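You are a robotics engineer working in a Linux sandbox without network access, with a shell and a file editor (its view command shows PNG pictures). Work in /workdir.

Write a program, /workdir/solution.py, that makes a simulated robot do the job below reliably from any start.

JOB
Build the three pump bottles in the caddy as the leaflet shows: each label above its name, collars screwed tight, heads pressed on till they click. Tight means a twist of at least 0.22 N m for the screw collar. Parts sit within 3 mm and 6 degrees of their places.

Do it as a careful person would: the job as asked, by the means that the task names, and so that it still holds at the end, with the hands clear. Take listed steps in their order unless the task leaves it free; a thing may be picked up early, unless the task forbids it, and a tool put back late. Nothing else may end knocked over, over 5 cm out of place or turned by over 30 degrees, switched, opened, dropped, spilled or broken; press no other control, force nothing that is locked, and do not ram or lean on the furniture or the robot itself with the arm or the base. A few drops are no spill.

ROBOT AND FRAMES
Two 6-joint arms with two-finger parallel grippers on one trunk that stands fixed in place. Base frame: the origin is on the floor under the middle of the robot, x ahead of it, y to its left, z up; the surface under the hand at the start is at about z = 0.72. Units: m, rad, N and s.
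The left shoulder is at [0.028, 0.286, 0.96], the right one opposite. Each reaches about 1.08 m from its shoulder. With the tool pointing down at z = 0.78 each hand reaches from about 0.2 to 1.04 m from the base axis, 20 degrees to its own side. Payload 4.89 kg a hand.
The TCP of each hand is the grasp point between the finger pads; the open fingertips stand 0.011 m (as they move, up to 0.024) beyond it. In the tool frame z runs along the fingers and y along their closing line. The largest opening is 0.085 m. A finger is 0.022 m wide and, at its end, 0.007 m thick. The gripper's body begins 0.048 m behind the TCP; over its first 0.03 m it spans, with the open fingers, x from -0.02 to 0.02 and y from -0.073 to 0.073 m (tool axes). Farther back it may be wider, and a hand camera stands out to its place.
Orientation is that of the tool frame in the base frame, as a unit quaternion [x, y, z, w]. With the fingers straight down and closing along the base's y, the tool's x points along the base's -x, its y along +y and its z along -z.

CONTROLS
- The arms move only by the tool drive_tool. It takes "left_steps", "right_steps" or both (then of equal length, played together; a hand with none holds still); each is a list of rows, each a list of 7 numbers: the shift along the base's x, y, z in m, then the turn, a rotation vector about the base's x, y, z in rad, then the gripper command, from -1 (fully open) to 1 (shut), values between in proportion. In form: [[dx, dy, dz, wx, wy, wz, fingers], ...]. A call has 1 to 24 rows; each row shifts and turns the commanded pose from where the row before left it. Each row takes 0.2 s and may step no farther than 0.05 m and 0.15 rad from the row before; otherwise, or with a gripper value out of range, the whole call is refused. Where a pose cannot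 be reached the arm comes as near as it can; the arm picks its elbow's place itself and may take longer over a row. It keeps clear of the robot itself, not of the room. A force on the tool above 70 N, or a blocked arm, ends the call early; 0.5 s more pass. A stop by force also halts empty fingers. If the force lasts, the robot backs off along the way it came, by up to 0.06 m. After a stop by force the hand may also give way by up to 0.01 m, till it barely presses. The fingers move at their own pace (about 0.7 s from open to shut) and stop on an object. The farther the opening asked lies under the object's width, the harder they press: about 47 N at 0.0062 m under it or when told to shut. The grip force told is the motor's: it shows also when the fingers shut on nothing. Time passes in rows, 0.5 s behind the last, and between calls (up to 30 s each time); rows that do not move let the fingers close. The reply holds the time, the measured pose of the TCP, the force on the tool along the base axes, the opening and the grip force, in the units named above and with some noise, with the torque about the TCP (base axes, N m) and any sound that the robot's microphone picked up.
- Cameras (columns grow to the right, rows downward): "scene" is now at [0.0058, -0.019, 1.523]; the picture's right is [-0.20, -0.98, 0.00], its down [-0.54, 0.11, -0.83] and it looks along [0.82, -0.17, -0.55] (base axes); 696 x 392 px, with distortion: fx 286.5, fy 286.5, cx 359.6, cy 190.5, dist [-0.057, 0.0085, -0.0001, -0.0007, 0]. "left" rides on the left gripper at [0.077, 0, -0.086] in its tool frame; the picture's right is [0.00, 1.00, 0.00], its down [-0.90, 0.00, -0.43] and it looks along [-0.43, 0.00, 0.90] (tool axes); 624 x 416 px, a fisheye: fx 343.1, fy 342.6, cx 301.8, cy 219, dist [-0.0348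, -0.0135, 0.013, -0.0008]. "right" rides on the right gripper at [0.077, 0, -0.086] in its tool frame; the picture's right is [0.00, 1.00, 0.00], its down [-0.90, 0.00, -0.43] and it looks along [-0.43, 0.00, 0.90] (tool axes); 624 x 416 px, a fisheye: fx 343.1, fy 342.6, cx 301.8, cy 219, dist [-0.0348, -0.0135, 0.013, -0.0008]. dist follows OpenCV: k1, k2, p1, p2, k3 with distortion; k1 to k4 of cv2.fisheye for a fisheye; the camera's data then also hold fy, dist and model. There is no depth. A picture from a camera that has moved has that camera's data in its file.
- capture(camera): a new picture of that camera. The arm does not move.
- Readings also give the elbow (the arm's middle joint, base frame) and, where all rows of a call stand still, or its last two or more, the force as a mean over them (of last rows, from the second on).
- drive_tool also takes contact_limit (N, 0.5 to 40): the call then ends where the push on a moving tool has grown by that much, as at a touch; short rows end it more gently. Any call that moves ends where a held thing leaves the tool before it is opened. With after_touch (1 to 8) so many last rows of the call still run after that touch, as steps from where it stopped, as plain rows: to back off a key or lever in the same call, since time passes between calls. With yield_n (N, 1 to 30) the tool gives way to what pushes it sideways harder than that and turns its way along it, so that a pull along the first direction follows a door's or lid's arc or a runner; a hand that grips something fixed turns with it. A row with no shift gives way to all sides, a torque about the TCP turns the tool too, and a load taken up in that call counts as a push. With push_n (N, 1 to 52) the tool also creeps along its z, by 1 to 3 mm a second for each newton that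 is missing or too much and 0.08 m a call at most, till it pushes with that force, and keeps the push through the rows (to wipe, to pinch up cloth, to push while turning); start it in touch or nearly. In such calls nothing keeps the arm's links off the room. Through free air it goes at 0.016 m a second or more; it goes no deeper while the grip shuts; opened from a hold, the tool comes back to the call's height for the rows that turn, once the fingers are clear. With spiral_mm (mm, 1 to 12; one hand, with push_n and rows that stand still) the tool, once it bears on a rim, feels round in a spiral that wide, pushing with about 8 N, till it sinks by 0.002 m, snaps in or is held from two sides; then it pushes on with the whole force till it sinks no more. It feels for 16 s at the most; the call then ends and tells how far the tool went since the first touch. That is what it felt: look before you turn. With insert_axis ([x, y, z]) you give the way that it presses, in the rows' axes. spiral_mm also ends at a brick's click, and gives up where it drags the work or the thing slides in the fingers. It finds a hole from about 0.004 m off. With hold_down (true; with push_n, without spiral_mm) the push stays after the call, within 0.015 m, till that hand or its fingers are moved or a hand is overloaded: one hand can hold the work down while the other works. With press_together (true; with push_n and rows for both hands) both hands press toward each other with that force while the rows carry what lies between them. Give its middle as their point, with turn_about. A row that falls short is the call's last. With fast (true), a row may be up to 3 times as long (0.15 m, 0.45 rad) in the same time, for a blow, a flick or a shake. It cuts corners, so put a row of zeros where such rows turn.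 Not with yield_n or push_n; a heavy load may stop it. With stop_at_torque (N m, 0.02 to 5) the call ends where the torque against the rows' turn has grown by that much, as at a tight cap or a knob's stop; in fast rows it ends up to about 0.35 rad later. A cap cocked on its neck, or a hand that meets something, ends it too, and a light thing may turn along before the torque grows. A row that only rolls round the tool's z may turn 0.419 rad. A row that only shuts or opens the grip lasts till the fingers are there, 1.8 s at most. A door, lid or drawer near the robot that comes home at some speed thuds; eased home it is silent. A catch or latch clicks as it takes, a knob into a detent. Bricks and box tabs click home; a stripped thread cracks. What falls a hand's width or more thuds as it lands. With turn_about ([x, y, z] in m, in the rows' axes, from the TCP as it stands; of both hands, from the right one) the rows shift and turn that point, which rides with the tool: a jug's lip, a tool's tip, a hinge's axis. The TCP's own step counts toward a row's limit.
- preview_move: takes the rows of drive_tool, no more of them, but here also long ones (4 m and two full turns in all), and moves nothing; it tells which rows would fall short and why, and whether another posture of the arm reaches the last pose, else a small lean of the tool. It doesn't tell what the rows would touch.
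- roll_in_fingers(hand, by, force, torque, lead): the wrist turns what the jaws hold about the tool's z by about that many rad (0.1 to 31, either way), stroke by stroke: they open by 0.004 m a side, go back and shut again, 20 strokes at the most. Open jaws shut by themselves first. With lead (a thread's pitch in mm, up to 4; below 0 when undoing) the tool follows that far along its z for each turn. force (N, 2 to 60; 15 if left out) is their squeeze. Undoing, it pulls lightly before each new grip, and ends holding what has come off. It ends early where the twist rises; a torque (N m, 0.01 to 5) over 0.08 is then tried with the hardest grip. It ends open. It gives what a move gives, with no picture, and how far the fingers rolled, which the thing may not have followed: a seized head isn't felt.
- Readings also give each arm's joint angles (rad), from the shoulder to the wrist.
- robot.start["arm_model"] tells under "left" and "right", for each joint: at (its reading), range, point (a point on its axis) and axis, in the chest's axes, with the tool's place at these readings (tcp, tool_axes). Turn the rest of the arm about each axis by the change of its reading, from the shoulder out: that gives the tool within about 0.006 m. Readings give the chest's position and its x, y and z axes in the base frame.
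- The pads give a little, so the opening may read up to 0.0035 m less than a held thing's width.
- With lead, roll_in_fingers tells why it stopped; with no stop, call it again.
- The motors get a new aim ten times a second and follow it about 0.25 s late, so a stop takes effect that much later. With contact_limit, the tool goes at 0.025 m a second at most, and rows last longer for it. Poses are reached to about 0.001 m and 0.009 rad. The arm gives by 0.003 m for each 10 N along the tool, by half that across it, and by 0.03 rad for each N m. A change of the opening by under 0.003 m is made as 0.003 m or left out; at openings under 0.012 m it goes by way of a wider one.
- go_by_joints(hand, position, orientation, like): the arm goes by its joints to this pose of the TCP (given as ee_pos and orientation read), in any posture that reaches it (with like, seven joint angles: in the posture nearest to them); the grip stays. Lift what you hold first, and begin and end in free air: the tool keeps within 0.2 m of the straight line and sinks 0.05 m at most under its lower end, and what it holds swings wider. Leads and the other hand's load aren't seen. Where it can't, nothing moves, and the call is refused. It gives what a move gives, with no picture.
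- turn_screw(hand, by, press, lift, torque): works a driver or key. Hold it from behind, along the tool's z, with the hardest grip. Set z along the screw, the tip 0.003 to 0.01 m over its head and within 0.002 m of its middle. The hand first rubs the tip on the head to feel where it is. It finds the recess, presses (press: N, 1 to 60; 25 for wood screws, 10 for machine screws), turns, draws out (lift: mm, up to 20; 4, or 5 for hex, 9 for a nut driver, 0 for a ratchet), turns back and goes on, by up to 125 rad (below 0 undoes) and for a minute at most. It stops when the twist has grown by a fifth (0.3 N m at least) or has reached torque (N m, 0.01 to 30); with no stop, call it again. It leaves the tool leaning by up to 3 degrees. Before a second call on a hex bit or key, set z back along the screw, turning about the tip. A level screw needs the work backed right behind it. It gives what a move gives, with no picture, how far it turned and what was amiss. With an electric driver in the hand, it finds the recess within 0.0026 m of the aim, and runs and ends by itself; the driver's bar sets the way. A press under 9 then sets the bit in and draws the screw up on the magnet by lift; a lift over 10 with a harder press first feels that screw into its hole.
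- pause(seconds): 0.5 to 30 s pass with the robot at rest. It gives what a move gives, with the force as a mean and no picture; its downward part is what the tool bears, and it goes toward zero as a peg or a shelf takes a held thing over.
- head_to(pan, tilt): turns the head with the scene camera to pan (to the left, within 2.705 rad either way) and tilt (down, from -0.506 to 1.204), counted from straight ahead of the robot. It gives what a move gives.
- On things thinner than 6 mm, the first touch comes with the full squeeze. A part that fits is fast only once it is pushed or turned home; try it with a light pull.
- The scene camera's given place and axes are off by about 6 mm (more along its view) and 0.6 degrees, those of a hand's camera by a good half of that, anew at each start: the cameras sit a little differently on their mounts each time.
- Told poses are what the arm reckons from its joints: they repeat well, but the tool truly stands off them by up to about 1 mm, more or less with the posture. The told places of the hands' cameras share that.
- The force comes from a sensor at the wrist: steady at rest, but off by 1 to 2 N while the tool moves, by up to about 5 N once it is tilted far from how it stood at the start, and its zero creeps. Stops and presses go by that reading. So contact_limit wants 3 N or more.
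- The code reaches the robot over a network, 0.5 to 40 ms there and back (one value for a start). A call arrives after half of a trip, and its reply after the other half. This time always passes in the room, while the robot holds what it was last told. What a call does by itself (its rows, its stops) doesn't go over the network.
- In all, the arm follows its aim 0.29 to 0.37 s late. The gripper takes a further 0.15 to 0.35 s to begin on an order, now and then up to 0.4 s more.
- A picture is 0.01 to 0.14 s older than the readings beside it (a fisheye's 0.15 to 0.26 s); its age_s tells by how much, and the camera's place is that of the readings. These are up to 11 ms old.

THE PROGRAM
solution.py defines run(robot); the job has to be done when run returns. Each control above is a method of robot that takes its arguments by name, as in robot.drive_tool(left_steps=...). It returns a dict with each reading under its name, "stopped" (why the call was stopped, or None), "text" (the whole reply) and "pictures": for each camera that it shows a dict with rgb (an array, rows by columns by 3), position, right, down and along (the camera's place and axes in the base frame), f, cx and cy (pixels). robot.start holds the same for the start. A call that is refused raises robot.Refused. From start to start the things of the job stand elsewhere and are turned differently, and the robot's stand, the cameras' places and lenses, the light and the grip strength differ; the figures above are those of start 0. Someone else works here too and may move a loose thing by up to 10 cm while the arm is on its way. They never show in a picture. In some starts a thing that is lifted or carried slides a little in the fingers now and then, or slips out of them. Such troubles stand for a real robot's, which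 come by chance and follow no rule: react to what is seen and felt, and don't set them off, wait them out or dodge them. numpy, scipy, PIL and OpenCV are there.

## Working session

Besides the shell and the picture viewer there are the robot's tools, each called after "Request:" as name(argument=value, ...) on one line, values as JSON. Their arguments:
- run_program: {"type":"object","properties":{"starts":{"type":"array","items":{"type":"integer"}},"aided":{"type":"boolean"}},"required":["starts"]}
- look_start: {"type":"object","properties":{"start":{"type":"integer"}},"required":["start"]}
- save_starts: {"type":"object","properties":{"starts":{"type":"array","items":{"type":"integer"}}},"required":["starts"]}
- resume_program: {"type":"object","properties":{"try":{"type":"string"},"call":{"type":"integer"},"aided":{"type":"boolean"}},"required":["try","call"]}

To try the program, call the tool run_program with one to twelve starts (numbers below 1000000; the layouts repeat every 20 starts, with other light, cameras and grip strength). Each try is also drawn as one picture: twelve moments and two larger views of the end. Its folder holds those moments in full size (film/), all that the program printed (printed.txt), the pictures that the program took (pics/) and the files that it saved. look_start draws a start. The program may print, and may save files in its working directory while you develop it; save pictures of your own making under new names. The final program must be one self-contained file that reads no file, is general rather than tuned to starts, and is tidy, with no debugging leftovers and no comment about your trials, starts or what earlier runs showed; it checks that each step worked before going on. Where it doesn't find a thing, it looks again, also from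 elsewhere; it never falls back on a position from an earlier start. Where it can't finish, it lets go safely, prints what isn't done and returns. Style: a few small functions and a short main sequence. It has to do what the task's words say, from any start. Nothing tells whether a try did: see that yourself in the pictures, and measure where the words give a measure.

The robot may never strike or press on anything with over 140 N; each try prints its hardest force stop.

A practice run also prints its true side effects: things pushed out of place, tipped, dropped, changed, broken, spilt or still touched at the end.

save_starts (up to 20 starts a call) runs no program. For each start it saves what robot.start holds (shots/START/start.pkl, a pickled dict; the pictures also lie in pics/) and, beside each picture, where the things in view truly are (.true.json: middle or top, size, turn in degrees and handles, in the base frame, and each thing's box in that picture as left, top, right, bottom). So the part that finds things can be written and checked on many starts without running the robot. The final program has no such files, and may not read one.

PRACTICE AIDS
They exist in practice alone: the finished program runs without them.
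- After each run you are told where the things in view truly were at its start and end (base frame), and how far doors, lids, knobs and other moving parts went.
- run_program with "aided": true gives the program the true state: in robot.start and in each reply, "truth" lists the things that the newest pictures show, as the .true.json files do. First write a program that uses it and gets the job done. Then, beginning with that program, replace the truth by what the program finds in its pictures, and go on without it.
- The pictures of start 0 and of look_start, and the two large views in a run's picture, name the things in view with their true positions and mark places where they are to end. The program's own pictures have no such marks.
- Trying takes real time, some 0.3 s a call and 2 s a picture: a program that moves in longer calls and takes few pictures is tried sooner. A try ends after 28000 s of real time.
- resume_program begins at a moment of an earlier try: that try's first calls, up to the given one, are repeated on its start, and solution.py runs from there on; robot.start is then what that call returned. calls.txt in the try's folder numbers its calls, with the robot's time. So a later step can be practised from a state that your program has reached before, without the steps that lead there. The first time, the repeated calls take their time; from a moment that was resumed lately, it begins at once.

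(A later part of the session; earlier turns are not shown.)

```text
truly, at the start (base frame, m): shower caddy middle [0.69, 0.02, 0.742], turned -90.0 degrees; refill bottle middle [0.745, 0.195, 0.785], turned -99.0 degrees; dip tube pump middle [0.755, -0.164, 0.805], turned -90.0 degrees; refill bottle middle [0.768, 0.338, 0.785], turned -99.0 degrees; dip tube pump middle [0.755, -0.226, 0.805], turned -90.0 degrees; refill bottle middle [0.756, 0.266, 0.785], turned -99.0 degrees; dip tube pump middle [0.755, -0.288, 0.805], turned -90.0 degrees; screw collar middle [0.673, 0.343, 0.738], turned -99.0 degrees; pump head middle [0.658, -0.164, 0.739], turned -90.0 degrees; screw collar middle [0.663, 0.281, 0.738], turned -99.0 degrees; pump head middle [0.658, -0.226, 0.739], turned -90.0 degrees; screw collar middle [0.653, 0.22, 0.738], turned -99.0 degrees; pump head middle [0.658, -0.288, 0.739], turned -90.0 degrees; pump board middle [0.71, -0.226, 0.778], turned -90.0 degrees; bottle board middle [0.712, 0.273, 0.724], turned -99.0 degrees; small towel middle [0.987, 0.485, 0.742], its own corners [[0.957, 0.483, 0.723], [0.871, 0.421, 0.751], [0.918, 0.446, 0.779], [1.075, 0.613, 0.728]], 26% lying open
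truly, at the end (base frame, m): shower caddy middle [0.69, 0.02, 0.742], turned -90.0 degrees; refill bottle middle [0.69, 0.095, 0.788], turned -90.0 degrees; dip tube pump middle [0.691, 0.095, 0.813], turned -85.0 degrees; refill bottle middle [0.691, 0.02, 0.788], turned -90.0 degrees; dip tube pump middle [0.692, 0.02, 0.813], turned -93.0 degrees; refill bottle middle [0.691, -0.053, 0.788], turned -90.0 degrees; dip tube pump middle [0.691, -0.053, 0.813], turned -91.0 degrees; screw collar middle [0.69, 0.095, 0.842], turned 71.0 degrees; pump head middle [0.678, 0.095, 0.884], turned -90.0 degrees; screw collar middle [0.691, 0.02, 0.842], turned 74.0 degrees; pump head middle [0.679, 0.02, 0.884], turned -90.0 degrees; screw collar middle [0.691, -0.053, 0.842], turned 73.0 degrees; pump head middle [0.679, -0.053, 0.884], turned -90.0 degrees; bottle board middle [0.712, 0.273, 0.724], turned -99.0 degrees; pump board middle [0.71, -0.226, 0.778], turned -90.0 degrees
ose to the torque asked for']
   -> ['screw collar', [0.69, 0.094, 0.842], [0.035, 0.035, 0.018], 73.0, 0, [0.833, 0.851]]
head1_ tilt 0
head1_ grip t=662.4 p=[0.6709, -0.1638, 0.7552] yaw=-0.000 F=[-0.3, -0.2, 0.9] Mz=0.0 w=0.0241 []
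head1_ down t=676.9 p=[0.6903, 0.094, 0.9068] yaw=-0.000 F=[-0.4, -0.4, 0.4] Mz=0.0 w=0.0241 ['stopped in row 6 (right hand): the force on the tool changed']
  !! 680.0 [0.6906 0.0944 0.9009] 0.0241 ['heard: snap']
push t=680.0 p=[0.6906, 0.0944, 0.9009] yaw=0.000 F=[-0.9, -2.2, 18.3] Mz=0.01 w=0.0241 ['heard: snap']
   part [0.69  0.094 0.884]
touch t=692.0 p=[0.6892, 0.0941, 0.9175] yaw=-0.000 F=[-0.1, -0.6, 1.6] Mz=0.0 w=0.0 ['stopped in row 9 (right hand): the force on the tool changed']
press t=695.6 p=[0.6902, 0.0948, 0.9169] yaw=0.000 F=[-5.6, -5.5, 48.4] Mz=0.0 w=0.0 []
   -> ['pump head', [0.678, 0.095, 0.884], [0.024, 0.048, 0.019], -90.0, 0, [0.875, 0.894]]
head0_ tilt 0
head0_ grip t=712.9 p=[0.6698, -0.2257, 0.7554] yaw=-0.000 F=[-0.3, -0.2, 0.7] Mz=0.0 w=0.0241 []
head0_ down t=727.4 p=[0.6908, 0.0198, 0.9076] yaw=0.002 F=[-0.8, -0.8, 0.9] Mz=0.0 w=0.0241 ['stopped in row 6 (right hand): the force on the tool changed']
push t=730.4 p=[0.6908, 0.0199, 0.9058] yaw=0.002 F=[-2.4, -2.3, 20.3] Mz=0.0 w=0.0241 []
   part [0.691 0.02  0.889]
touch t=742.5 p=[0.6911, 0.0205, 0.9222] yaw=-0.002 F=[-0.1, -0.4, 0.8] Mz=0.01 w=0.0 ['stopped in row 7 (right hand): the force on the tool changed']
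  !! 746.1 [0.6912 0.021  0.9172] 0.0 ['heard: snap']
press t=746.1 p=[0.6912, 0.021, 0.9172] yaw=-0.004 F=[-5.4, -2.9, 49.4] Mz=-0.05 w=0.0 ['heard: snap']
   -> ['pump head', [0.679, 0.02, 0.884], [0.024, 0.048, 0.019], -90.0, 0, [0.875, 0.894]]
head-1_ tilt 0
head-1_ grip t=762.3 p=[0.67, -0.288, 0.7548] yaw=-0.000 F=[-0.2, -0.3, 0.4] Mz=0.01 w=0.0241 []
head-1_ down t=776.9 p=[0.6909, -0.0539, 0.9063] yaw=-0.000 F=[-0.5, -0.4, -0.4] Mz=0.0 w=0.0241 ['stopped in row 6 (right hand): the force on the tool changed']
  !! 779.9 [ 0.691  -0.0537  0.9004] 0.0241 ['heard: snap']
push t=779.9 p=[0.691, -0.0537, 0.9004] yaw=0.000 F=[-3.5, -1.7, 20.2] Mz=0.0 w=0.0241 ['heard: snap']
   part [ 0.691 -0.054  0.884]
touch t=792.2 p=[0.691, -0.0542, 0.9177] yaw=0.000 F=[-0.1, -0.4, 1.3] Mz=0.0 w=0.0 ['stopped in row 9 (right hand): the force on the tool changed']
press t=795.8 p=[0.6912, -0.0537, 0.9172] yaw=-0.000 F=[-5.9, -4.2, 47.4] Mz=0.02 w=0.0 []
   -> ['pump head', [0.679, -0.053, 0.884], [0.024, 0.048, 0.019], -90.0, 0, [0.875, 0.894]]

start 8: the program ran to its end; ended at 812 s after 534 calls; force stops 0; side effects: none; picture: runs/012_start8/film.png
truly, at the start (base frame, m): shower caddy middle [0.739, -0.132, 0.742], turned -90.0 degrees; refill bottle middle [0.803, 0.052, 0.785], turned -92.0 degrees; dip tube pump middle [0.805, -0.314, 0.805], turned -90.0 degrees; refill bottle middle [0.808, 0.197, 0.785], turned -92.0 degrees; dip tube pump middle [0.805, -0.376, 0.805], turned -90.0 degrees; refill bottle middle [0.805, 0.125, 0.785], turned -92.0 degrees; dip tube pump middle [0.805, -0.438, 0.805], turned -90.0 degrees; screw collar middle [0.712, 0.19, 0.738], turned -92.0 degrees; pump head middle [0.708, -0.314, 0.739], turned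 -90.0 degrees; screw collar middle [0.711, 0.128, 0.738], turned -92.0 degrees; pump head middle [0.708, -0.376, 0.739], turned -90.0 degrees; screw collar middle [0.709, 0.066, 0.738], turned -92.0 degrees; pump head middle [0.708, -0.438, 0.739], turned -90.0 degrees; pump board middle [0.76, -0.376, 0.778], turned -90.0 degrees; bottle board middle [0.76, 0.126, 0.724], turned -92.0 degrees
truly, at the end (base frame, m): shower caddy middle [0.739, -0.132, 0.742], turned -90.0 degrees; refill bottle middle [0.739, -0.058, 0.788], turned -88.0 degrees; dip tube pump middle [0.739, -0.058, 0.813], turned -88.0 degrees; refill bottle middle [0.74, -0.132, 0.788], turned -90.0 degrees; dip tube pump middle [0.741, -0.131, 0.813], turned -82.0 degrees; refill bottle middle [0.741, -0.205, 0.788], turned -90.0 degrees; dip tube pump middle [0.741, -0.206, 0.813], turned -101.0 degrees; screw collar middle [0.739, -0.058, 0.842], turned 81.0 degrees; pump head middle [0.727, -0.058, 0.884], turned -89.0 degrees; screw collar middle [0.74, -0.132, 0.842], turned 81.0 degrees; pump head middle [0.729, -0.131, 0.884], turned -90.0 degrees; screw collar middle [0.741, -0.205, 0.842], turned 80.0 degrees; pump head middle [0.729, -0.205, 0.884], turned -90.0 degrees; pump board middle [0.76, -0.376, 0.778], turned -90.0 degrees
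  -> ['screw collar', [0.739, -0.059, 0.842], [0.035, 0.035, 0.018], 82.0, 0, [0.833, 0.851]]
head1_ tilt 0
head1_ grip t=677.5 p=[0.7197, -0.3134, 0.7551] yaw=-0.008 F=[0.8, 0.1, 0.6] Mz=0.02 w=0.0241 []
head1_ down t=691.8 p=[0.7384, -0.0589, 0.9072] yaw=0.002 F=[0.8, 0.1, -0.3] Mz=0.02 w=0.0241 ['stopped in row 6 (right hand): the force on the tool changed']
push t=694.8 p=[0.7386, -0.0586, 0.9048] yaw=0.002 F=[-0.8, -1.8, 18.8] Mz=0.02 w=0.0241 []
   part [ 0.73899817 -0.05879057  0.888     ]
touch t=705.4 p=[0.7395, -0.058, 0.9216] yaw=-0.002 F=[0.9, -0.2, 1.2] Mz=0.02 w=0.0 ['stopped in row 8 (right hand): the force on the tool changed']
  !! 709.0 [ 0.7401 -0.0578  0.917 ] 0.0 ['heard: snap']
press t=709.0 p=[0.7401, -0.0578, 0.917] yaw=-0.002 F=[-4.4, -1.3, 47.1] Mz=-0.03 w=0.0 ['heard: snap']
   -> ['pump head', [0.727, -0.058, 0.884], [0.024, 0.048, 0.019], -89.0, 0, [0.875, 0.894]]
head0_ tilt 0
head0_ grip t=727.8 p=[0.7191, -0.3763, 0.7545] yaw=-0.002 F=[0.6, -0.6, 0.9] Mz=0.04 w=0.0241 []
head0_ down t=740.6 p=[0.7403, -0.1321, 0.9063] yaw=-0.002 F=[0.9, -0.2, 0.4] Mz=0.01 w=0.0241 ['stopped in row 6 (right hand): the force on the tool changed']
push t=743.6 p=[0.7404, -0.1318, 0.9039] yaw=-0.002 F=[-1.9, -1.6, 21.6] Mz=0.0 w=0.0241 []
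   part [ 0.74  -0.132  0.888]
touch t=754.5 p=[0.7403, -0.1324, 0.9214] yaw=0.006 F=[1.2, -0.2, 1.3] Mz=0.02 w=0.0 ['stopped in row 7 (right hand): the force on the tool changed']
  !! 758.1 [ 0.7408 -0.1316  0.9172] 0.0 ['heard: snap']
press t=758.1 p=[0.7408, -0.1316, 0.9172] yaw=0.006 F=[-6.1, -2.8, 47.5] Mz=0.02 w=0.0 ['heard: snap']
   -> ['pump head', [0.728, -0.131, 0.884], [0.024, 0.048, 0.019], -90.0, 0, [0.875, 0.894]]
head-1_ tilt 0
head-1_ grip t=775.2 p=[0.7202, -0.4387, 0.755] yaw=-0.000 F=[0.8, -0.1, 0.9] Mz=0.03 w=0.0241 []
head-1_ down t=788.5 p=[0.7401, -0.2055, 0.9068] yaw=-0.000 F=[0.2, -0.3, 0.3] Mz=0.01 w=0.0241 ['stopped in row 6 (right hand): the force on the tool changed']
push t=791.5 p=[0.7403, -0.2058, 0.905] yaw=-0.000 F=[-2.5, 0.2, 19.6] Mz=0.02 w=0.0241 []
   part [ 0.741 -0.206  0.889]
touch t=802.1 p=[0.7415, -0.206, 0.922] yaw=-0.000 F=[0.0, 0.3, 1.6] Mz=0.03 w=0.0 ['stopped in row 7 (right hand): the force on the tool changed']
  !! 805.7 [ 0.742  -0.206   0.9172] 0.0 ['heard: snap']
press t=805.7 p=[0.742, -0.206, 0.9172] yaw=-0.000 F=[-7.6, -2.5, 48.4] Mz=0.02 w=0.0 ['heard: snap']
   -> ['pump head', [0.729, -0.205, 0.884], [0.024, 0.048, 0.019], -90.0, 0, [0.875, 0.894]]

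start 10: the program ran to its end; ended at 839 s after 533 calls; force stops 0; side effects: none; picture: runs/012_start10/film.png
truly, at the start (base frame, m): shower caddy middle [0.687, -0.026, 0.742], turned -91.0 degrees; refill bottle middle [0.748, 0.147, 0.785], turned -87.0 degrees; dip tube pump middle [0.755, -0.214, 0.805], turned -90.0 degrees; refill bottle middle [0.74, 0.292, 0.785], turned -87.0 degrees; dip tube pump middle [0.755, -0.276, 0.805], turned -90.0 degrees; refill bottle middle [0.744, 0.22, 0.785], turned -87.0 degrees; dip tube pump middle [0.755, -0.338, 0.805], turned -90.0 degrees; screw collar middle [0.646, 0.276, 0.738], turned -87.0 degrees; pump head middle [0.658, -0.214, 0.739], turned -90.0 degrees; screw collar middle [0.649, 0.215, 0.738], turned -87.0 degrees; pump head middle [0.658, -0.276, 0.739], turned -90.0 degrees; screw collar middle [0.653, 0.153, 0.738], turned -87.0 degrees; pump head middle [0.658, -0.338, 0.739], turned -90.0 degrees; pump board middle [0.71, -0.276, 0.778], turned -90.0 degrees; bottle board middle [0.699, 0.217, 0.724], turned -87.0 degrees
truly, at the end (base frame, m): shower caddy middle [0.687, -0.026, 0.742], turned -91.0 degrees; refill bottle middle [0.689, 0.049, 0.788], turned -91.0 degrees; dip tube pump middle [0.688, 0.049, 0.813], turned -91.0 degrees; refill bottle middle [0.688, -0.026, 0.788], turned -91.0 degrees; dip tube pump middle [0.688, -0.026, 0.813], turned -91.0 degrees; refill bottle middle [0.686, -0.099, 0.788], turned -91.0 degrees; dip tube pump middle [0.686, -0.099, 0.813], turned -103.0 degrees; screw collar middle [0.688, -0.026, 0.842], turned 83.0 degrees; pump head middle [0.676, 0.05, 0.884], turned -91.0 degrees; screw collar middle [0.686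, -0.099, 0.842], turned 76.0 degrees; pump head middle [0.677, -0.023, 0.884], turned -106.0 degrees; screw collar middle [0.689, 0.049, 0.842], turned 77.0 degrees; pump head middle [0.674, -0.099, 0.884], turned -91.0 degrees; pump board middle [0.71, -0.276, 0.778], turned -90.0 degrees; bottle board middle [0.699, 0.217, 0.724], turned -87.0 degrees
ar', [0.688, 0.049, 0.842], [0.035, 0.035, 0.018], 77.0, 0, [0.833, 0.851]]
head1_ tilt 0
head1_ grip t=701.4 p=[0.6702, -0.214, 0.755] yaw=-0.002 F=[0.0, 0.3, -0.2] Mz=0.01 w=0.0241 []
head1_ down t=714.0 p=[0.6875, 0.0492, 0.9066] yaw=-0.020 F=[0.4, 0.5, 0.0] Mz=0.01 w=0.0241 ['stopped in row 6 (right hand): the force on the tool changed']
push t=717.1 p=[0.6879, 0.0496, 0.9047] yaw=-0.018 F=[-1.9, -1.7, 18.2] Mz=0.0 w=0.0241 []
   part [0.68699817 0.04879057 0.889     ]
touch t=730.0 p=[0.6877, 0.0493, 0.9216] yaw=-0.020 F=[0.1, 0.4, 0.4] Mz=0.0 w=0.0 ['stopped in row 8 (right hand): the force on the tool changed']
  !! 733.8 [0.6881 0.0493 0.917 ] 0.0 ['heard: snap']
press t=733.8 p=[0.6881, 0.0493, 0.917] yaw=-0.020 F=[-4.0, -2.4, 47.6] Mz=0.0 w=0.0 ['heard: snap']
   -> ['pump head', [0.676, 0.05, 0.884], [0.024, 0.048, 0.019], -91.0, 0, [0.875, 0.894]]
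head0_ tilt 0
head0_ grip t=751.0 p=[0.67, -0.2762, 0.7546] yaw=-0.000 F=[0.3, 0.5, 0.2] Mz=0.0 w=0.0241 []
head0_ down t=763.6 p=[0.6875, -0.0264, 0.9053] yaw=-0.020 F=[0.6, 0.3, 0.0] Mz=0.02 w=0.0238 ['stopped in row 6 (right hand): the force on the tool changed']
push t=766.7 p=[0.6878, -0.0261, 0.9032] yaw=-0.020 F=[-1.4, -1.8, 19.0] Mz=0.01 w=0.0238 []
   part [ 0.68747566 -0.02650846  0.888     ]
touch t=779.6 p=[0.6878, -0.0267, 0.9215] yaw=-0.020 F=[0.5, 0.3, 0.8] Mz=0.01 w=0.0 ['stopped in row 8 (right hand): the force on the tool changed']
  !! 783.4 [ 0.6883 -0.0263  0.9169] 0.0 ['heard: snap']
press t=783.4 p=[0.6883, -0.0263, 0.9169] yaw=-0.020 F=[-5.6, -2.4, 47.7] Mz=0.05 w=0.0 ['heard: snap']
   -> ['pump head', [0.677, -0.023, 0.884], [0.024, 0.048, 0.019], -106.0, 0, [0.875, 0.894]]
head-1_ tilt 0
head-1_ grip t=801.0 p=[0.6696, -0.3375, 0.7551] yaw=-0.002 F=[0.1, 0.4, -0.4] Mz=0.01 w=0.0241 []
head-1_ down t=813.6 p=[0.6863, -0.0999, 0.9068] yaw=-0.018 F=[0.5, 0.2, -1.1] Mz=0.0 w=0.0241 ['stopped in row 6 (right hand): the force on the tool changed']
push t=816.8 p=[0.6867, -0.0994, 0.9057] yaw=-0.020 F=[-3.2, -1.1, 20.0] Mz=0.0 w=0.0241 []
   part [ 0.68599817 -0.09920943  0.889     ]
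touch t=828.7 p=[0.686, -0.0993, 0.9224] yaw=-0.010 F=[0.6, 0.4, 0.8] Mz=-0.01 w=0.0 ['stopped in row 7 (right hand): the force on the tool changed']
  !! 832.4 [ 0.6865 -0.0993  0.9169] 0.0 ['heard: snap']
press t=832.4 p=[0.6865, -0.0993, 0.9169] yaw=-0.010 F=[-7.3, -1.8, 48.4] Mz=-0.01 w=0.0 ['heard: snap']
   -> ['pump head', [0.674, -0.099, 0.884], [0.024, 0.048, 0.019], -91.0, 0, [0.875, 0.894]]

start 12: the program ran to its end; ended at 832 s after 522 calls; force stops 0; side effects: none; picture: runs/012_start12/film.png
truly, at the start (base frame, m): shower caddy middle [0.74, 0.07, 0.742], turned -90.0 degrees; refill bottle middle [0.801, 0.244, 0.785], turned -104.0 degrees; dip tube pump middle [0.805, -0.114, 0.805], turned -90.0 degrees; refill bottle middle [0.837, 0.384, 0.785], turned -104.0 degrees; dip tube pump middle [0.805, -0.176, 0.805], turned -90.0 degrees; refill bottle middle [0.819, 0.314, 0.785], turned -104.0 degrees; dip tube pump middle [0.805, -0.238, 0.805], turned -90.0 degrees; screw collar middle [0.742, 0.398, 0.738], turned -104.0 degrees; pump head middle [0.708, -0.114, 0.739], turned -90.0 degrees; screw collar middle [0.727, 0.337, 0.738], turned -104.0 degrees; pump head middle [0.708, -0.176, 0.739], turned -90.0 degrees; screw collar middle [0.712, 0.277, 0.738], turned -104.0 degrees; pump head middle [0.708, -0.238, 0.739], turned -90.0 degrees; bottle board middle [0.775, 0.325, 0.724], turned -104.0 degrees; pump board middle [0.76, -0.176, 0.778], turned -90.0 degrees
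truly, at the end (base frame, m): shower caddy middle [0.74, 0.07, 0.742], turned -91.0 degrees; refill bottle middle [0.742, 0.144, 0.788], turned -90.0 degrees; dip tube pump middle [0.742, 0.143, 0.813], turned -90.0 degrees; refill bottle middle [0.74, 0.07, 0.788], turned -90.0 degrees; dip tube pump middle [0.739, 0.07, 0.813], turned -90.0 degrees; refill bottle middle [0.74, -0.003, 0.788], turned -91.0 degrees; dip tube pump middle [0.741, -0.003, 0.813], turned -92.0 degrees; screw collar middle [0.742, 0.144, 0.842], turned 59.0 degrees; pump head middle [0.73, 0.144, 0.884], turned -91.0 degrees; screw collar middle [0.74, 0.07, 0.842], turned 59.0 degrees; pump head middle [0.727, 0.07, 0.884], turned -92.0 degrees; screw collar middle [0.74, -0.003, 0.842], turned 57.0 degrees; pump head middle [0.728, -0.003, 0.884], turned -91.0 degrees; bottle board middle [0.775, 0.325, 0.724], turned -104.0 degrees
screw collar', [0.741, 0.144, 0.842], [0.035, 0.035, 0.018], 59.0, 0, [0.833, 0.851]]
head1_ tilt 0.25
head1_ grip t=677.0 p=[0.72, -0.1142, 0.7564] yaw=-0.004 F=[-0.2, -0.3, 1.4] Mz=0.01 w=0.024 []
head1_ down t=689.2 p=[0.7418, 0.1435, 0.9079] yaw=-0.016 F=[-0.4, 0.1, 0.5] Mz=0.0 w=0.024 ['stopped in row 6 (right hand): the force on the tool changed']
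push t=692.1 p=[0.7417, 0.1435, 0.9064] yaw=-0.016 F=[-1.2, -1.4, 15.2] Mz=0.0 w=0.024 []
   part [0.74199817 0.14379057 0.889     ]
touch t=712.3 p=[0.7429, 0.1439, 0.9218] yaw=-0.014 F=[0.3, -0.4, 0.2] Mz=0.0 w=0.0 ['stopped in row 7 (left hand): the force on the tool changed ']
  !! 715.9 [0.7436 0.1435 0.9171] 0.0 ['heard: snap']
press t=715.9 p=[0.7436, 0.1435, 0.9171] yaw=-0.016 F=[-5.7, 1.9, 48.1] Mz=-0.04 w=0.0 ['heard: snap']
   -> ['pump head', [0.73, 0.144, 0.884], [0.024, 0.048, 0.019], -91.0, 0, [0.875, 0.894]]
head0_ tilt 0.25
head0_ grip t=740.1 p=[0.72, -0.1767, 0.7575] yaw=0.002 F=[-0.5, -0.4, 1.4] Mz=0.01 w=0.024 []
head0_ down t=754.0 p=[0.7389, 0.0696, 0.9097] yaw=-0.020 F=[-0.6, -0.3, 1.6] Mz=-0.01 w=0.024 ['stopped in row 6 (right hand): the force on the tool changed']
push t=756.9 p=[0.7391, 0.0699, 0.9092] yaw=-0.020 F=[-2.1, -2.0, 18.0] Mz=0.0 w=0.024 []
   part [0.73899269 0.06958121 0.89      ]
touch t=768.7 p=[0.7398, 0.0694, 0.9233] yaw=-0.022 F=[0.3, 0.3, 2.8] Mz=0.01 w=0.0 ['stopped in row 7 (right hand): the force on the tool changed']
  !! 772.4 [0.7398 0.0704 0.9172] 0.0 ['heard: snap']
press t=772.4 p=[0.7398, 0.0704, 0.9172] yaw=-0.020 F=[-3.9, -4.0, 48.7] Mz=0.03 w=0.0 ['heard: snap']
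   -> ['pump head', [0.727, 0.071, 0.884], [0.024, 0.048, 0.019], -92.0, 0, [0.875, 0.894]]
head-1_ tilt 0
head-1_ grip t=789.9 p=[0.7198, -0.2382, 0.7557] yaw=0.002 F=[0.3, 0.2, 1.0] Mz=0.0 w=0.024 []
head-1_ down t=803.8 p=[0.7401, -0.0034, 0.9071] yaw=-0.020 F=[0.2, -0.8, 1.0] Mz=0.01 w=0.024 ['stopped in row 6 (right hand): the force on the tool changed']
push t=806.9 p=[0.7402, -0.0032, 0.9051] yaw=-0.020 F=[-0.5, -1.5, 18.6] Mz=0.02 w=0.024 []
   part [ 0.73999817 -0.00320943  0.888     ]
touch t=820.1 p=[0.74, -0.0038, 0.9213] yaw=-0.020 F=[0.2, -0.3, 1.8] Mz=0.02 w=0.0 ['stopped in row 7 (right hand): the force on the tool changed']
  !! 823.7 [ 0.7401 -0.0032  0.917 ] 0.0 ['heard: snap']
press t=823.7 p=[0.7401, -0.0032, 0.917] yaw=-0.020 F=[-4.9, -4.1, 48.2] Mz=-0.02 w=0.0 ['heard: snap']
   -> ['pump head', [0.728, -0.003, 0.884], [0.024, 0.048, 0.019], -91.0, 0, [0.875, 0.894]]

start 15: the program ran to its end; ended at 838 s after 530 calls; force stops 0; side effects: none; picture: runs/012_start15/film.png
truly, at the start (base frame, m): shower caddy middle [0.74, 0.02, 0.742], turned -90.0 degrees; refill bottle middle [0.797, 0.204, 0.785], turned -89.0 degrees; dip tube pump middle [0.805, -0.164, 0.805], turned -90.0 degrees; refill bottle middle [0.795, 0.349, 0.785], turned -89.0 degrees; dip tube pump middle [0.805, -0.226, 0.805], turned -90.0 degrees; refill bottle middle [0.796, 0.276, 0.785], turned -89.0 degrees; dip tube pump middle [0.805, -0.288, 0.805], turned -90.0 degrees; screw collar middle [0.7, 0.337, 0.738], turned -89.0 degrees; pump head middle [0.708, -0.164, 0.739], turned -90.0 degrees; screw collar middle [0.701, 0.275, 0.738], turned -89.0 degrees; pump head middle [0.708, -0.226, 0.739], turned -90.0 degrees; screw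 collar middle [0.702, 0.213, 0.738], turned -89.0 degrees; pump head middle [0.708, -0.288, 0.739], turned -90.0 degrees; pump board middle [0.76, -0.226, 0.778], turned -90.0 degrees; bottle board middle [0.751, 0.276, 0.724], turned -89.0 degrees
truly, at the end (base frame, m): shower caddy middle [0.74, 0.02, 0.742], turned -90.0 degrees; refill bottle middle [0.74, 0.093, 0.788], turned -90.0 degrees; dip tube pump middle [0.739, 0.093, 0.813], turned -110.0 degrees; refill bottle middle [0.74, 0.021, 0.788], turned -89.0 degrees; dip tube pump middle [0.74, 0.021, 0.813], turned -77.0 degrees; refill bottle middle [0.741, -0.054, 0.788], turned -90.0 degrees; dip tube pump middle [0.741, -0.055, 0.813], turned -89.0 degrees; screw collar middle [0.74, 0.093, 0.842], turned 82.0 degrees; pump head middle [0.728, 0.096, 0.884], turned -101.0 degrees; screw collar middle [0.74, 0.021, 0.842], turned 81.0 degrees; pump head middle [0.728, 0.021, 0.884], turned -91.0 degrees; screw collar middle [0.741, -0.054, 0.842], turned 83.0 degrees; pump head middle [0.728, -0.055, 0.884], turned -90.0 degrees; bottle board middle [0.751, 0.276, 0.724], turned -89.0 degrees; pump board middle [0.76, -0.226, 0.778], turned -90.0 degrees
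que asked for']
   -> ['screw collar', [0.74, 0.094, 0.842], [0.035, 0.035, 0.018], 83.0, 0, [0.833, 0.851]]
head1_ tilt 0.25
head1_ grip t=687.5 p=[0.7201, -0.1637, 0.7561] yaw=-0.001 F=[-0.3, 0.4, 0.2] Mz=-0.01 w=0.0241 []
head1_ down t=700.7 p=[0.7393, 0.0938, 0.9071] yaw=0.002 F=[-0.1, 0.2, -0.9] Mz=0.0 w=0.0238 ['stopped in row 6 (right hand): the force on the tool changed']
push t=703.6 p=[0.7397, 0.0942, 0.9053] yaw=0.001 F=[-1.6, -0.7, 14.7] Mz=-0.01 w=0.0238 []
   part [0.73877953 0.09371029 0.888     ]
touch t=723.7 p=[0.7391, 0.094, 0.9221] yaw=-0.008 F=[0.6, 1.0, 2.0] Mz=0.02 w=0.0 ['stopped in row 8 (left hand): the force on the tool changed ']
  !! 727.4 [0.7397 0.0934 0.9175] 0.0 ['heard: snap']
press t=727.4 p=[0.7397, 0.0934, 0.9175] yaw=-0.008 F=[-4.7, 4.4, 49.1] Mz=0.03 w=0.0 ['heard: snap']
   -> ['pump head', [0.728, 0.096, 0.884], [0.024, 0.048, 0.019], -101.0, 0, [0.875, 0.894]]
head0_ tilt 0
head0_ grip t=751.0 p=[0.72, -0.2259, 0.7548] yaw=-0.004 F=[0.1, 0.4, 0.9] Mz=0.0 w=0.0241 []
head0_ down t=764.3 p=[0.739, 0.0206, 0.9063] yaw=-0.006 F=[0.0, 0.2, -0.6] Mz=0.01 w=0.0241 ['stopped in row 6 (right hand): the force on the tool changed']
  !! 767.4 [0.7392 0.0209 0.9007] 0.0241 ['heard: snap']
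push t=767.4 p=[0.7392, 0.0209, 0.9007] yaw=-0.006 F=[-1.4, -1.2, 20.0] Mz=0.01 w=0.0241 ['heard: snap']
   part [0.739 0.02  0.884]
touch t=779.0 p=[0.7394, 0.0203, 0.9182] yaw=-0.000 F=[-0.3, 0.2, 2.1] Mz=-0.01 w=0.0 ['stopped in row 9 (right hand): the force on the tool changed']
press t=782.7 p=[0.7399, 0.0207, 0.9177] yaw=-0.002 F=[-7.7, -4.0, 48.3] Mz=-0.06 w=0.0 []
   -> ['pump head', [0.728, 0.021, 0.884], [0.024, 0.048, 0.019], -91.0, 0, [0.875, 0.894]]
head-1_ tilt 0
head-1_ grip t=799.2 p=[0.7197, -0.288, 0.755] yaw=0.000 F=[0.3, 0.3, 0.7] Mz=0.01 w=0.0241 []
head-1_ down t=812.2 p=[0.7403, -0.055, 0.9074] yaw=0.000 F=[0.4, 0.4, 0.9] Mz=0.01 w=0.0241 ['stopped in row 5 (right hand): the force on the tool changed']
push t=815.3 p=[0.7406, -0.0547, 0.9056] yaw=-0.000 F=[-3.5, 0.8, 19.0] Mz=-0.01 w=0.0241 []
   part [ 0.74  -0.055  0.889]
touch t=826.7 p=[0.7405, -0.0551, 0.9228] yaw=-0.000 F=[0.0, -0.3, 1.4] Mz=0.01 w=0.0 ['stopped in row 7 (right hand): the force on the tool changed']
  !! 830.4 [ 0.7404 -0.0546  0.9178] 0.0 ['heard: snap']
press t=830.4 p=[0.7404, -0.0546, 0.9178] yaw=0.000 F=[-5.7, -3.3, 47.1] Mz=0.0 w=0.0 ['heard: snap']
   -> ['pump head', [0.728, -0.055, 0.884], [0.024, 0.048, 0.019], -90.0, 0, [0.875, 0.894]]

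start 16: the program ran to its end; ended at 832 s after 531 calls; force stops 0; side effects: none; picture: runs/012_start16/film.png
truly, at the start (base frame, m): shower caddy middle [0.74, -0.03, 0.742], turned -90.0 degrees; refill bottle middle [0.805, 0.143, 0.785], turned -90.0 degrees; dip tube pump middle [0.805, -0.214, 0.805], turned -90.0 degrees; refill bottle middle [0.805, 0.289, 0.785], turned -90.0 degrees; dip tube pump middle [0.805, -0.276, 0.805], turned -90.0 degrees; refill bottle middle [0.805, 0.216, 0.785], turned -90.0 degrees; dip tube pump middle [0.805, -0.338, 0.805], turned -90.0 degrees; screw collar middle [0.71, 0.278, 0.738], turned -90.0 degrees; pump head middle [0.708, -0.214, 0.739], turned -90.0 degrees; screw collar middle [0.71, 0.216, 0.738], turned -90.0 degrees; pump head middle [0.708, -0.276, 0.739], turned -90.0 degrees; screw collar middle [0.685, 0.12, 0.735], turned -117.0 degrees; pump head middle [0.708, -0.338, 0.739], turned -90.0 degrees; bottle board middle [0.76, 0.216, 0.724], turned -90.0 degrees; pump board middle [0.76, -0.276, 0.778], turned -90.0 degrees
truly, at the end (base frame, m): shower caddy middle [0.74, -0.03, 0.742], turned -90.0 degrees; refill bottle middle [0.741, 0.045, 0.788], turned -90.0 degrees; dip tube pump middle [0.741, 0.045, 0.813], turned -86.0 degrees; refill bottle middle [0.74, -0.029, 0.788], turned -90.0 degrees; dip tube pump middle [0.74, -0.029, 0.813], turned -91.0 degrees; refill bottle middle [0.74, -0.104, 0.788], turned -91.0 degrees; dip tube pump middle [0.741, -0.104, 0.813], turned -90.0 degrees; screw collar middle [0.741, 0.045, 0.842], turned 80.0 degrees; pump head middle [0.728, 0.045, 0.884], turned -90.0 degrees; screw collar middle [0.74, -0.029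, 0.842], turned 82.0 degrees; pump head middle [0.728, -0.029, 0.884], turned -90.0 degrees; screw collar middle [0.74, -0.104, 0.842], turned 12.0 degrees; pump head middle [0.728, -0.104, 0.884], turned -89.0 degrees; pump board middle [0.76, -0.276, 0.778], turned -90.0 degrees; bottle board middle [0.76, 0.216, 0.724], turned -90.0 degrees
']
   -> ['screw collar', [0.74, 0.044, 0.842], [0.035, 0.035, 0.018], 82.0, 0, [0.833, 0.851]]
head1_ tilt 0
head1_ grip t=693.5 p=[0.7194, -0.2144, 0.7552] yaw=-0.006 F=[-0.2, -0.8, -0.7] Mz=0.04 w=0.024 []
head1_ down t=705.6 p=[0.7403, 0.0439, 0.9072] yaw=-0.004 F=[-0.2, -0.5, -0.5] Mz=0.04 w=0.024 ['stopped in row 6 (right hand): the force on the tool changed']
  !! 708.7 [0.7406 0.0445 0.901 ] 0.024 ['heard: snap']
push t=708.7 p=[0.7406, 0.0445, 0.901] yaw=-0.004 F=[-3.2, -2.1, 19.2] Mz=0.01 w=0.024 ['heard: snap']
   part [0.74  0.044 0.884]
touch t=720.5 p=[0.7397, 0.0438, 0.9179] yaw=0.002 F=[-0.5, -0.9, 0.6] Mz=0.02 w=0.0 ['stopped in row 9 (right hand): the force on the tool changed']
press t=724.2 p=[0.7402, 0.0443, 0.9174] yaw=0.002 F=[-8.3, -3.5, 48.1] Mz=0.0 w=0.0 []
   -> ['pump head', [0.728, 0.045, 0.884], [0.024, 0.048, 0.019], -90.0, 0, [0.875, 0.894]]
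head0_ tilt 0
head0_ grip t=741.9 p=[0.7205, -0.2759, 0.7545] yaw=-0.002 F=[-0.1, 0.2, -0.2] Mz=0.04 w=0.024 []
head0_ down t=754.9 p=[0.7398, -0.0292, 0.9069] yaw=-0.002 F=[-0.2, 0.1, 0.1] Mz=0.01 w=0.024 ['stopped in row 6 (right hand): the force on the tool changed']
push t=757.9 p=[0.7402, -0.0286, 0.905] yaw=-0.002 F=[-3.5, -2.2, 20.0] Mz=0.02 w=0.024 []
   part [ 0.739 -0.029  0.889]
touch t=771.0 p=[0.7394, -0.0288, 0.9224] yaw=-0.004 F=[-0.7, -0.8, 0.7] Mz=0.02 w=0.0 ['stopped in row 8 (right hand): the force on the tool changed']
  !! 774.7 [ 0.7395 -0.0289  0.9173] 0.0 ['heard: snap']
press t=774.7 p=[0.7395, -0.0289, 0.9173] yaw=-0.004 F=[-5.0, -2.2, 47.8] Mz=0.01 w=0.0 ['heard: snap']
   -> ['pump head', [0.728, -0.029, 0.884], [0.024, 0.048, 0.019], -90.0, 0, [0.875, 0.894]]
head-1_ tilt 0
head-1_ grip t=792.5 p=[0.7199, -0.3379, 0.7541] yaw=0.000 F=[-0.7, 0.1, -0.2] Mz=0.04 w=0.024 []
head-1_ down t=805.5 p=[0.7399, -0.1041, 0.9059] yaw=0.006 F=[-0.2, -0.8, 0.1] Mz=0.04 w=0.024 ['stopped in row 6 (right hand): the force on the tool changed']
push t=808.6 p=[0.7403, -0.1036, 0.9042] yaw=0.006 F=[-2.1, -1.5, 19.6] Mz=0.03 w=0.024 []
   part [ 0.73999817 -0.10379057  0.889     ]
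touch t=820.6 p=[0.7404, -0.104, 0.9221] yaw=-0.004 F=[-0.2, -0.4, 0.6] Mz=0.05 w=0.0 ['stopped in row 8 (right hand): the force on the tool changed']
  !! 824.3 [ 0.7413 -0.1033  0.9172] 0.0 ['heard: snap']
press t=824.3 p=[0.7413, -0.1033, 0.9172] yaw=-0.002 F=[-5.1, -1.2, 47.7] Mz=0.07 w=0.0 ['heard: snap']
   -> ['pump head', [0.728, -0.104, 0.884], [0.024, 0.048, 0.019], -89.0, 0, [0.875, 0.894]]

start 19: the program ran to its end; ended at 831 s after 524 calls; force stops 0; side effects: none; picture: runs/012_start19/film.png
truly, at the start (base frame, m): shower caddy middle [0.74, 0.02, 0.742], turned -90.0 degrees; refill bottle middle [0.787, 0.197, 0.785], turned -94.0 degrees; dip tube pump middle [0.805, -0.164, 0.805], turned -90.0 degrees; refill bottle middle [0.797, 0.342, 0.785], turned -94.0 degrees; dip tube pump middle [0.805, -0.226, 0.805], turned -90.0 degrees; refill bottle middle [0.792, 0.269, 0.785], turned -94.0 degrees; dip tube pump middle [0.805, -0.288, 0.805], turned -90.0 degrees; screw collar middle [0.702, 0.338, 0.738], turned -94.0 degrees; pump head middle [0.708, -0.164, 0.739], turned -90.0 degrees; screw collar middle [0.697, 0.276, 0.738], turned -94.0 degrees; pump head middle [0.708, -0.226, 0.739], turned -90.0 degrees; screw collar middle [0.69, 0.181, 0.738], turned 96.0 degrees; pump head middle [0.708, -0.288, 0.739], turned -90.0 degrees; pump board middle [0.76, -0.226, 0.778], turned -90.0 degrees; bottle board middle [0.747, 0.272, 0.724], turned -94.0 degrees
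truly, at the end (base frame, m): shower caddy middle [0.74, 0.02, 0.742], turned -90.0 degrees; refill bottle middle [0.74, 0.094, 0.788], turned -90.0 degrees; dip tube pump middle [0.741, 0.094, 0.813], turned -90.0 degrees; refill bottle middle [0.74, 0.02, 0.788], turned -89.0 degrees; dip tube pump middle [0.74, 0.021, 0.813], turned -88.0 degrees; refill bottle middle [0.741, -0.054, 0.788], turned -90.0 degrees; dip tube pump middle [0.741, -0.054, 0.813], turned -90.0 degrees; screw collar middle [0.74, 0.094, 0.842], turned 77.0 degrees; pump head middle [0.728, 0.094, 0.884], turned -90.0 degrees; screw collar middle [0.74, 0.02, 0.842], turned 78.0 degrees; pump head middle [0.728, 0.021, 0.884], turned -90.0 degrees; screw collar middle [0.741, -0.054, 0.842], turned -11.0 degrees; pump head middle [0.726, -0.055, 0.882], turned -88.0 degrees; bottle board middle [0.747, 0.272, 0.724], turned -94.0 degrees; pump board middle [0.76, -0.226, 0.778], turned -90.0 degrees
rs rolled: 16.074', 'strokes: 8', 'stopped: the twist at the wrist rose to the torque asked for']
   -> ['screw collar', [0.74, 0.094, 0.842], [0.035, 0.035, 0.018], 77.0, 0, [0.833, 0.851]]
head1_ tilt 0.25
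head1_ grip t=682.0 p=[0.7206, -0.1639, 0.7562] yaw=0.001 F=[0.0, 0.7, 0.0] Mz=-0.01 w=0.024 []
head1_ down t=694.4 p=[0.7407, 0.0946, 0.9074] yaw=0.000 F=[0.0, 0.1, -0.6] Mz=0.02 w=0.024 ['stopped in row 6 (right hand): the force on the tool changed']
push t=697.2 p=[0.7404, 0.0947, 0.9061] yaw=-0.001 F=[-1.2, -1.1, 14.5] Mz=0.02 w=0.024 []
   part [0.74  0.095 0.888]
touch t=717.9 p=[0.7404, 0.095, 0.922] yaw=0.002 F=[-0.4, -0.3, 2.8] Mz=0.03 w=0.0 ['stopped in row 8 (left hand): the force on the tool changed ']
  !! 721.6 [0.7414 0.0945 0.9171] 0.0 ['heard: snap']
press t=721.6 p=[0.7414, 0.0945, 0.9171] yaw=-0.000 F=[-6.3, 2.8, 48.5] Mz=0.0 w=0.0 ['heard: snap']
   -> ['pump head', [0.728, 0.094, 0.884], [0.024, 0.048, 0.019], -90.0, 0, [0.875, 0.894]]
head0_ tilt 0
head0_ grip t=743.7 p=[0.7201, -0.2257, 0.755] yaw=-0.006 F=[-0.1, 0.3, 0.2] Mz=0.04 w=0.024 []
head0_ down t=755.9 p=[0.7396, 0.0199, 0.9069] yaw=-0.006 F=[-0.7, 0.2, 0.2] Mz=0.03 w=0.024 ['stopped in row 6 (right hand): the force on the tool changed']
  !! 759.0 [0.7398 0.0204 0.9008] 0.024 ['heard: snap']
push t=759.0 p=[0.7398, 0.0204, 0.9008] yaw=-0.006 F=[-1.2, -2.0, 18.9] Mz=0.04 w=0.024 ['heard: snap']
   part [0.73899817 0.02020943 0.884     ]
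touch t=770.9 p=[0.739, 0.0201, 0.9175] yaw=0.004 F=[-0.3, 0.3, 0.7] Mz=0.03 w=0.0 ['stopped in row 9 (right hand): the force on the tool changed']
press t=774.6 p=[0.7392, 0.0205, 0.917] yaw=0.002 F=[-6.2, -2.3, 47.1] Mz=-0.02 w=0.0 []
   -> ['pump head', [0.728, 0.021, 0.884], [0.024, 0.048, 0.019], -90.0, 0, [0.875, 0.894]]
head-1_ tilt 0
head-1_ grip t=792.2 p=[0.7193, -0.2875, 0.7555] yaw=0.002 F=[-0.3, 0.5, 0.4] Mz=0.01 w=0.024 []
head-1_ down t=805.5 p=[0.7403, -0.0553, 0.9076] yaw=0.002 F=[-0.8, 0.6, 0.9] Mz=0.02 w=0.024 ['stopped in row 6 (right hand): the force on the tool changed']
push t=808.5 p=[0.7404, -0.055, 0.907] yaw=0.002 F=[-1.3, -1.2, 20.0] Mz=0.03 w=0.024 []
   part [ 0.737 -0.054  0.881]
touch t=820.0 p=[0.7374, -0.0535, 0.9268] yaw=0.002 F=[-0.7, 0.5, 1.6] Mz=0.03 w=0.0 ['stopped in row 6 (right hand): the force on the tool changed']
press t=823.7 p=[0.7405, -0.0526, 0.9235] yaw=-0.000 F=[-0.1, 0.2, 49.0] Mz=0.01 w=0.0 []
   -> ['pump head', [0.726, -0.055, 0.882], [0.024, 0.048, 0.019], -88.0, 32, [0.861, 0.903]]
```

```bash
cd /workdir; ls; ls dev runs; wc -l dev/*.py
```

```text
dev
pics
runs
shots
solution.py
start0
dev:
aided.py
base.py
cal1.py
meas.py
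mont.py
mount6.pkl
vis.py

runs:
002_start1
003_start0
004_start6
005_start6
006_start6
007_start6
008_start6
009_start6
010_start6
011_start0
011_start3
012_start1
012_start10
012_start12
012_start15
012_start16
012_start19
012_start2
012_start3
012_start4
012_start5
012_start7
012_start8
  165 dev/aided.py
   55 dev/base.py
   18 dev/cal1.py
   28 dev/meas.py
   14 dev/mont.py
   49 dev/vis.py
  329 total
```

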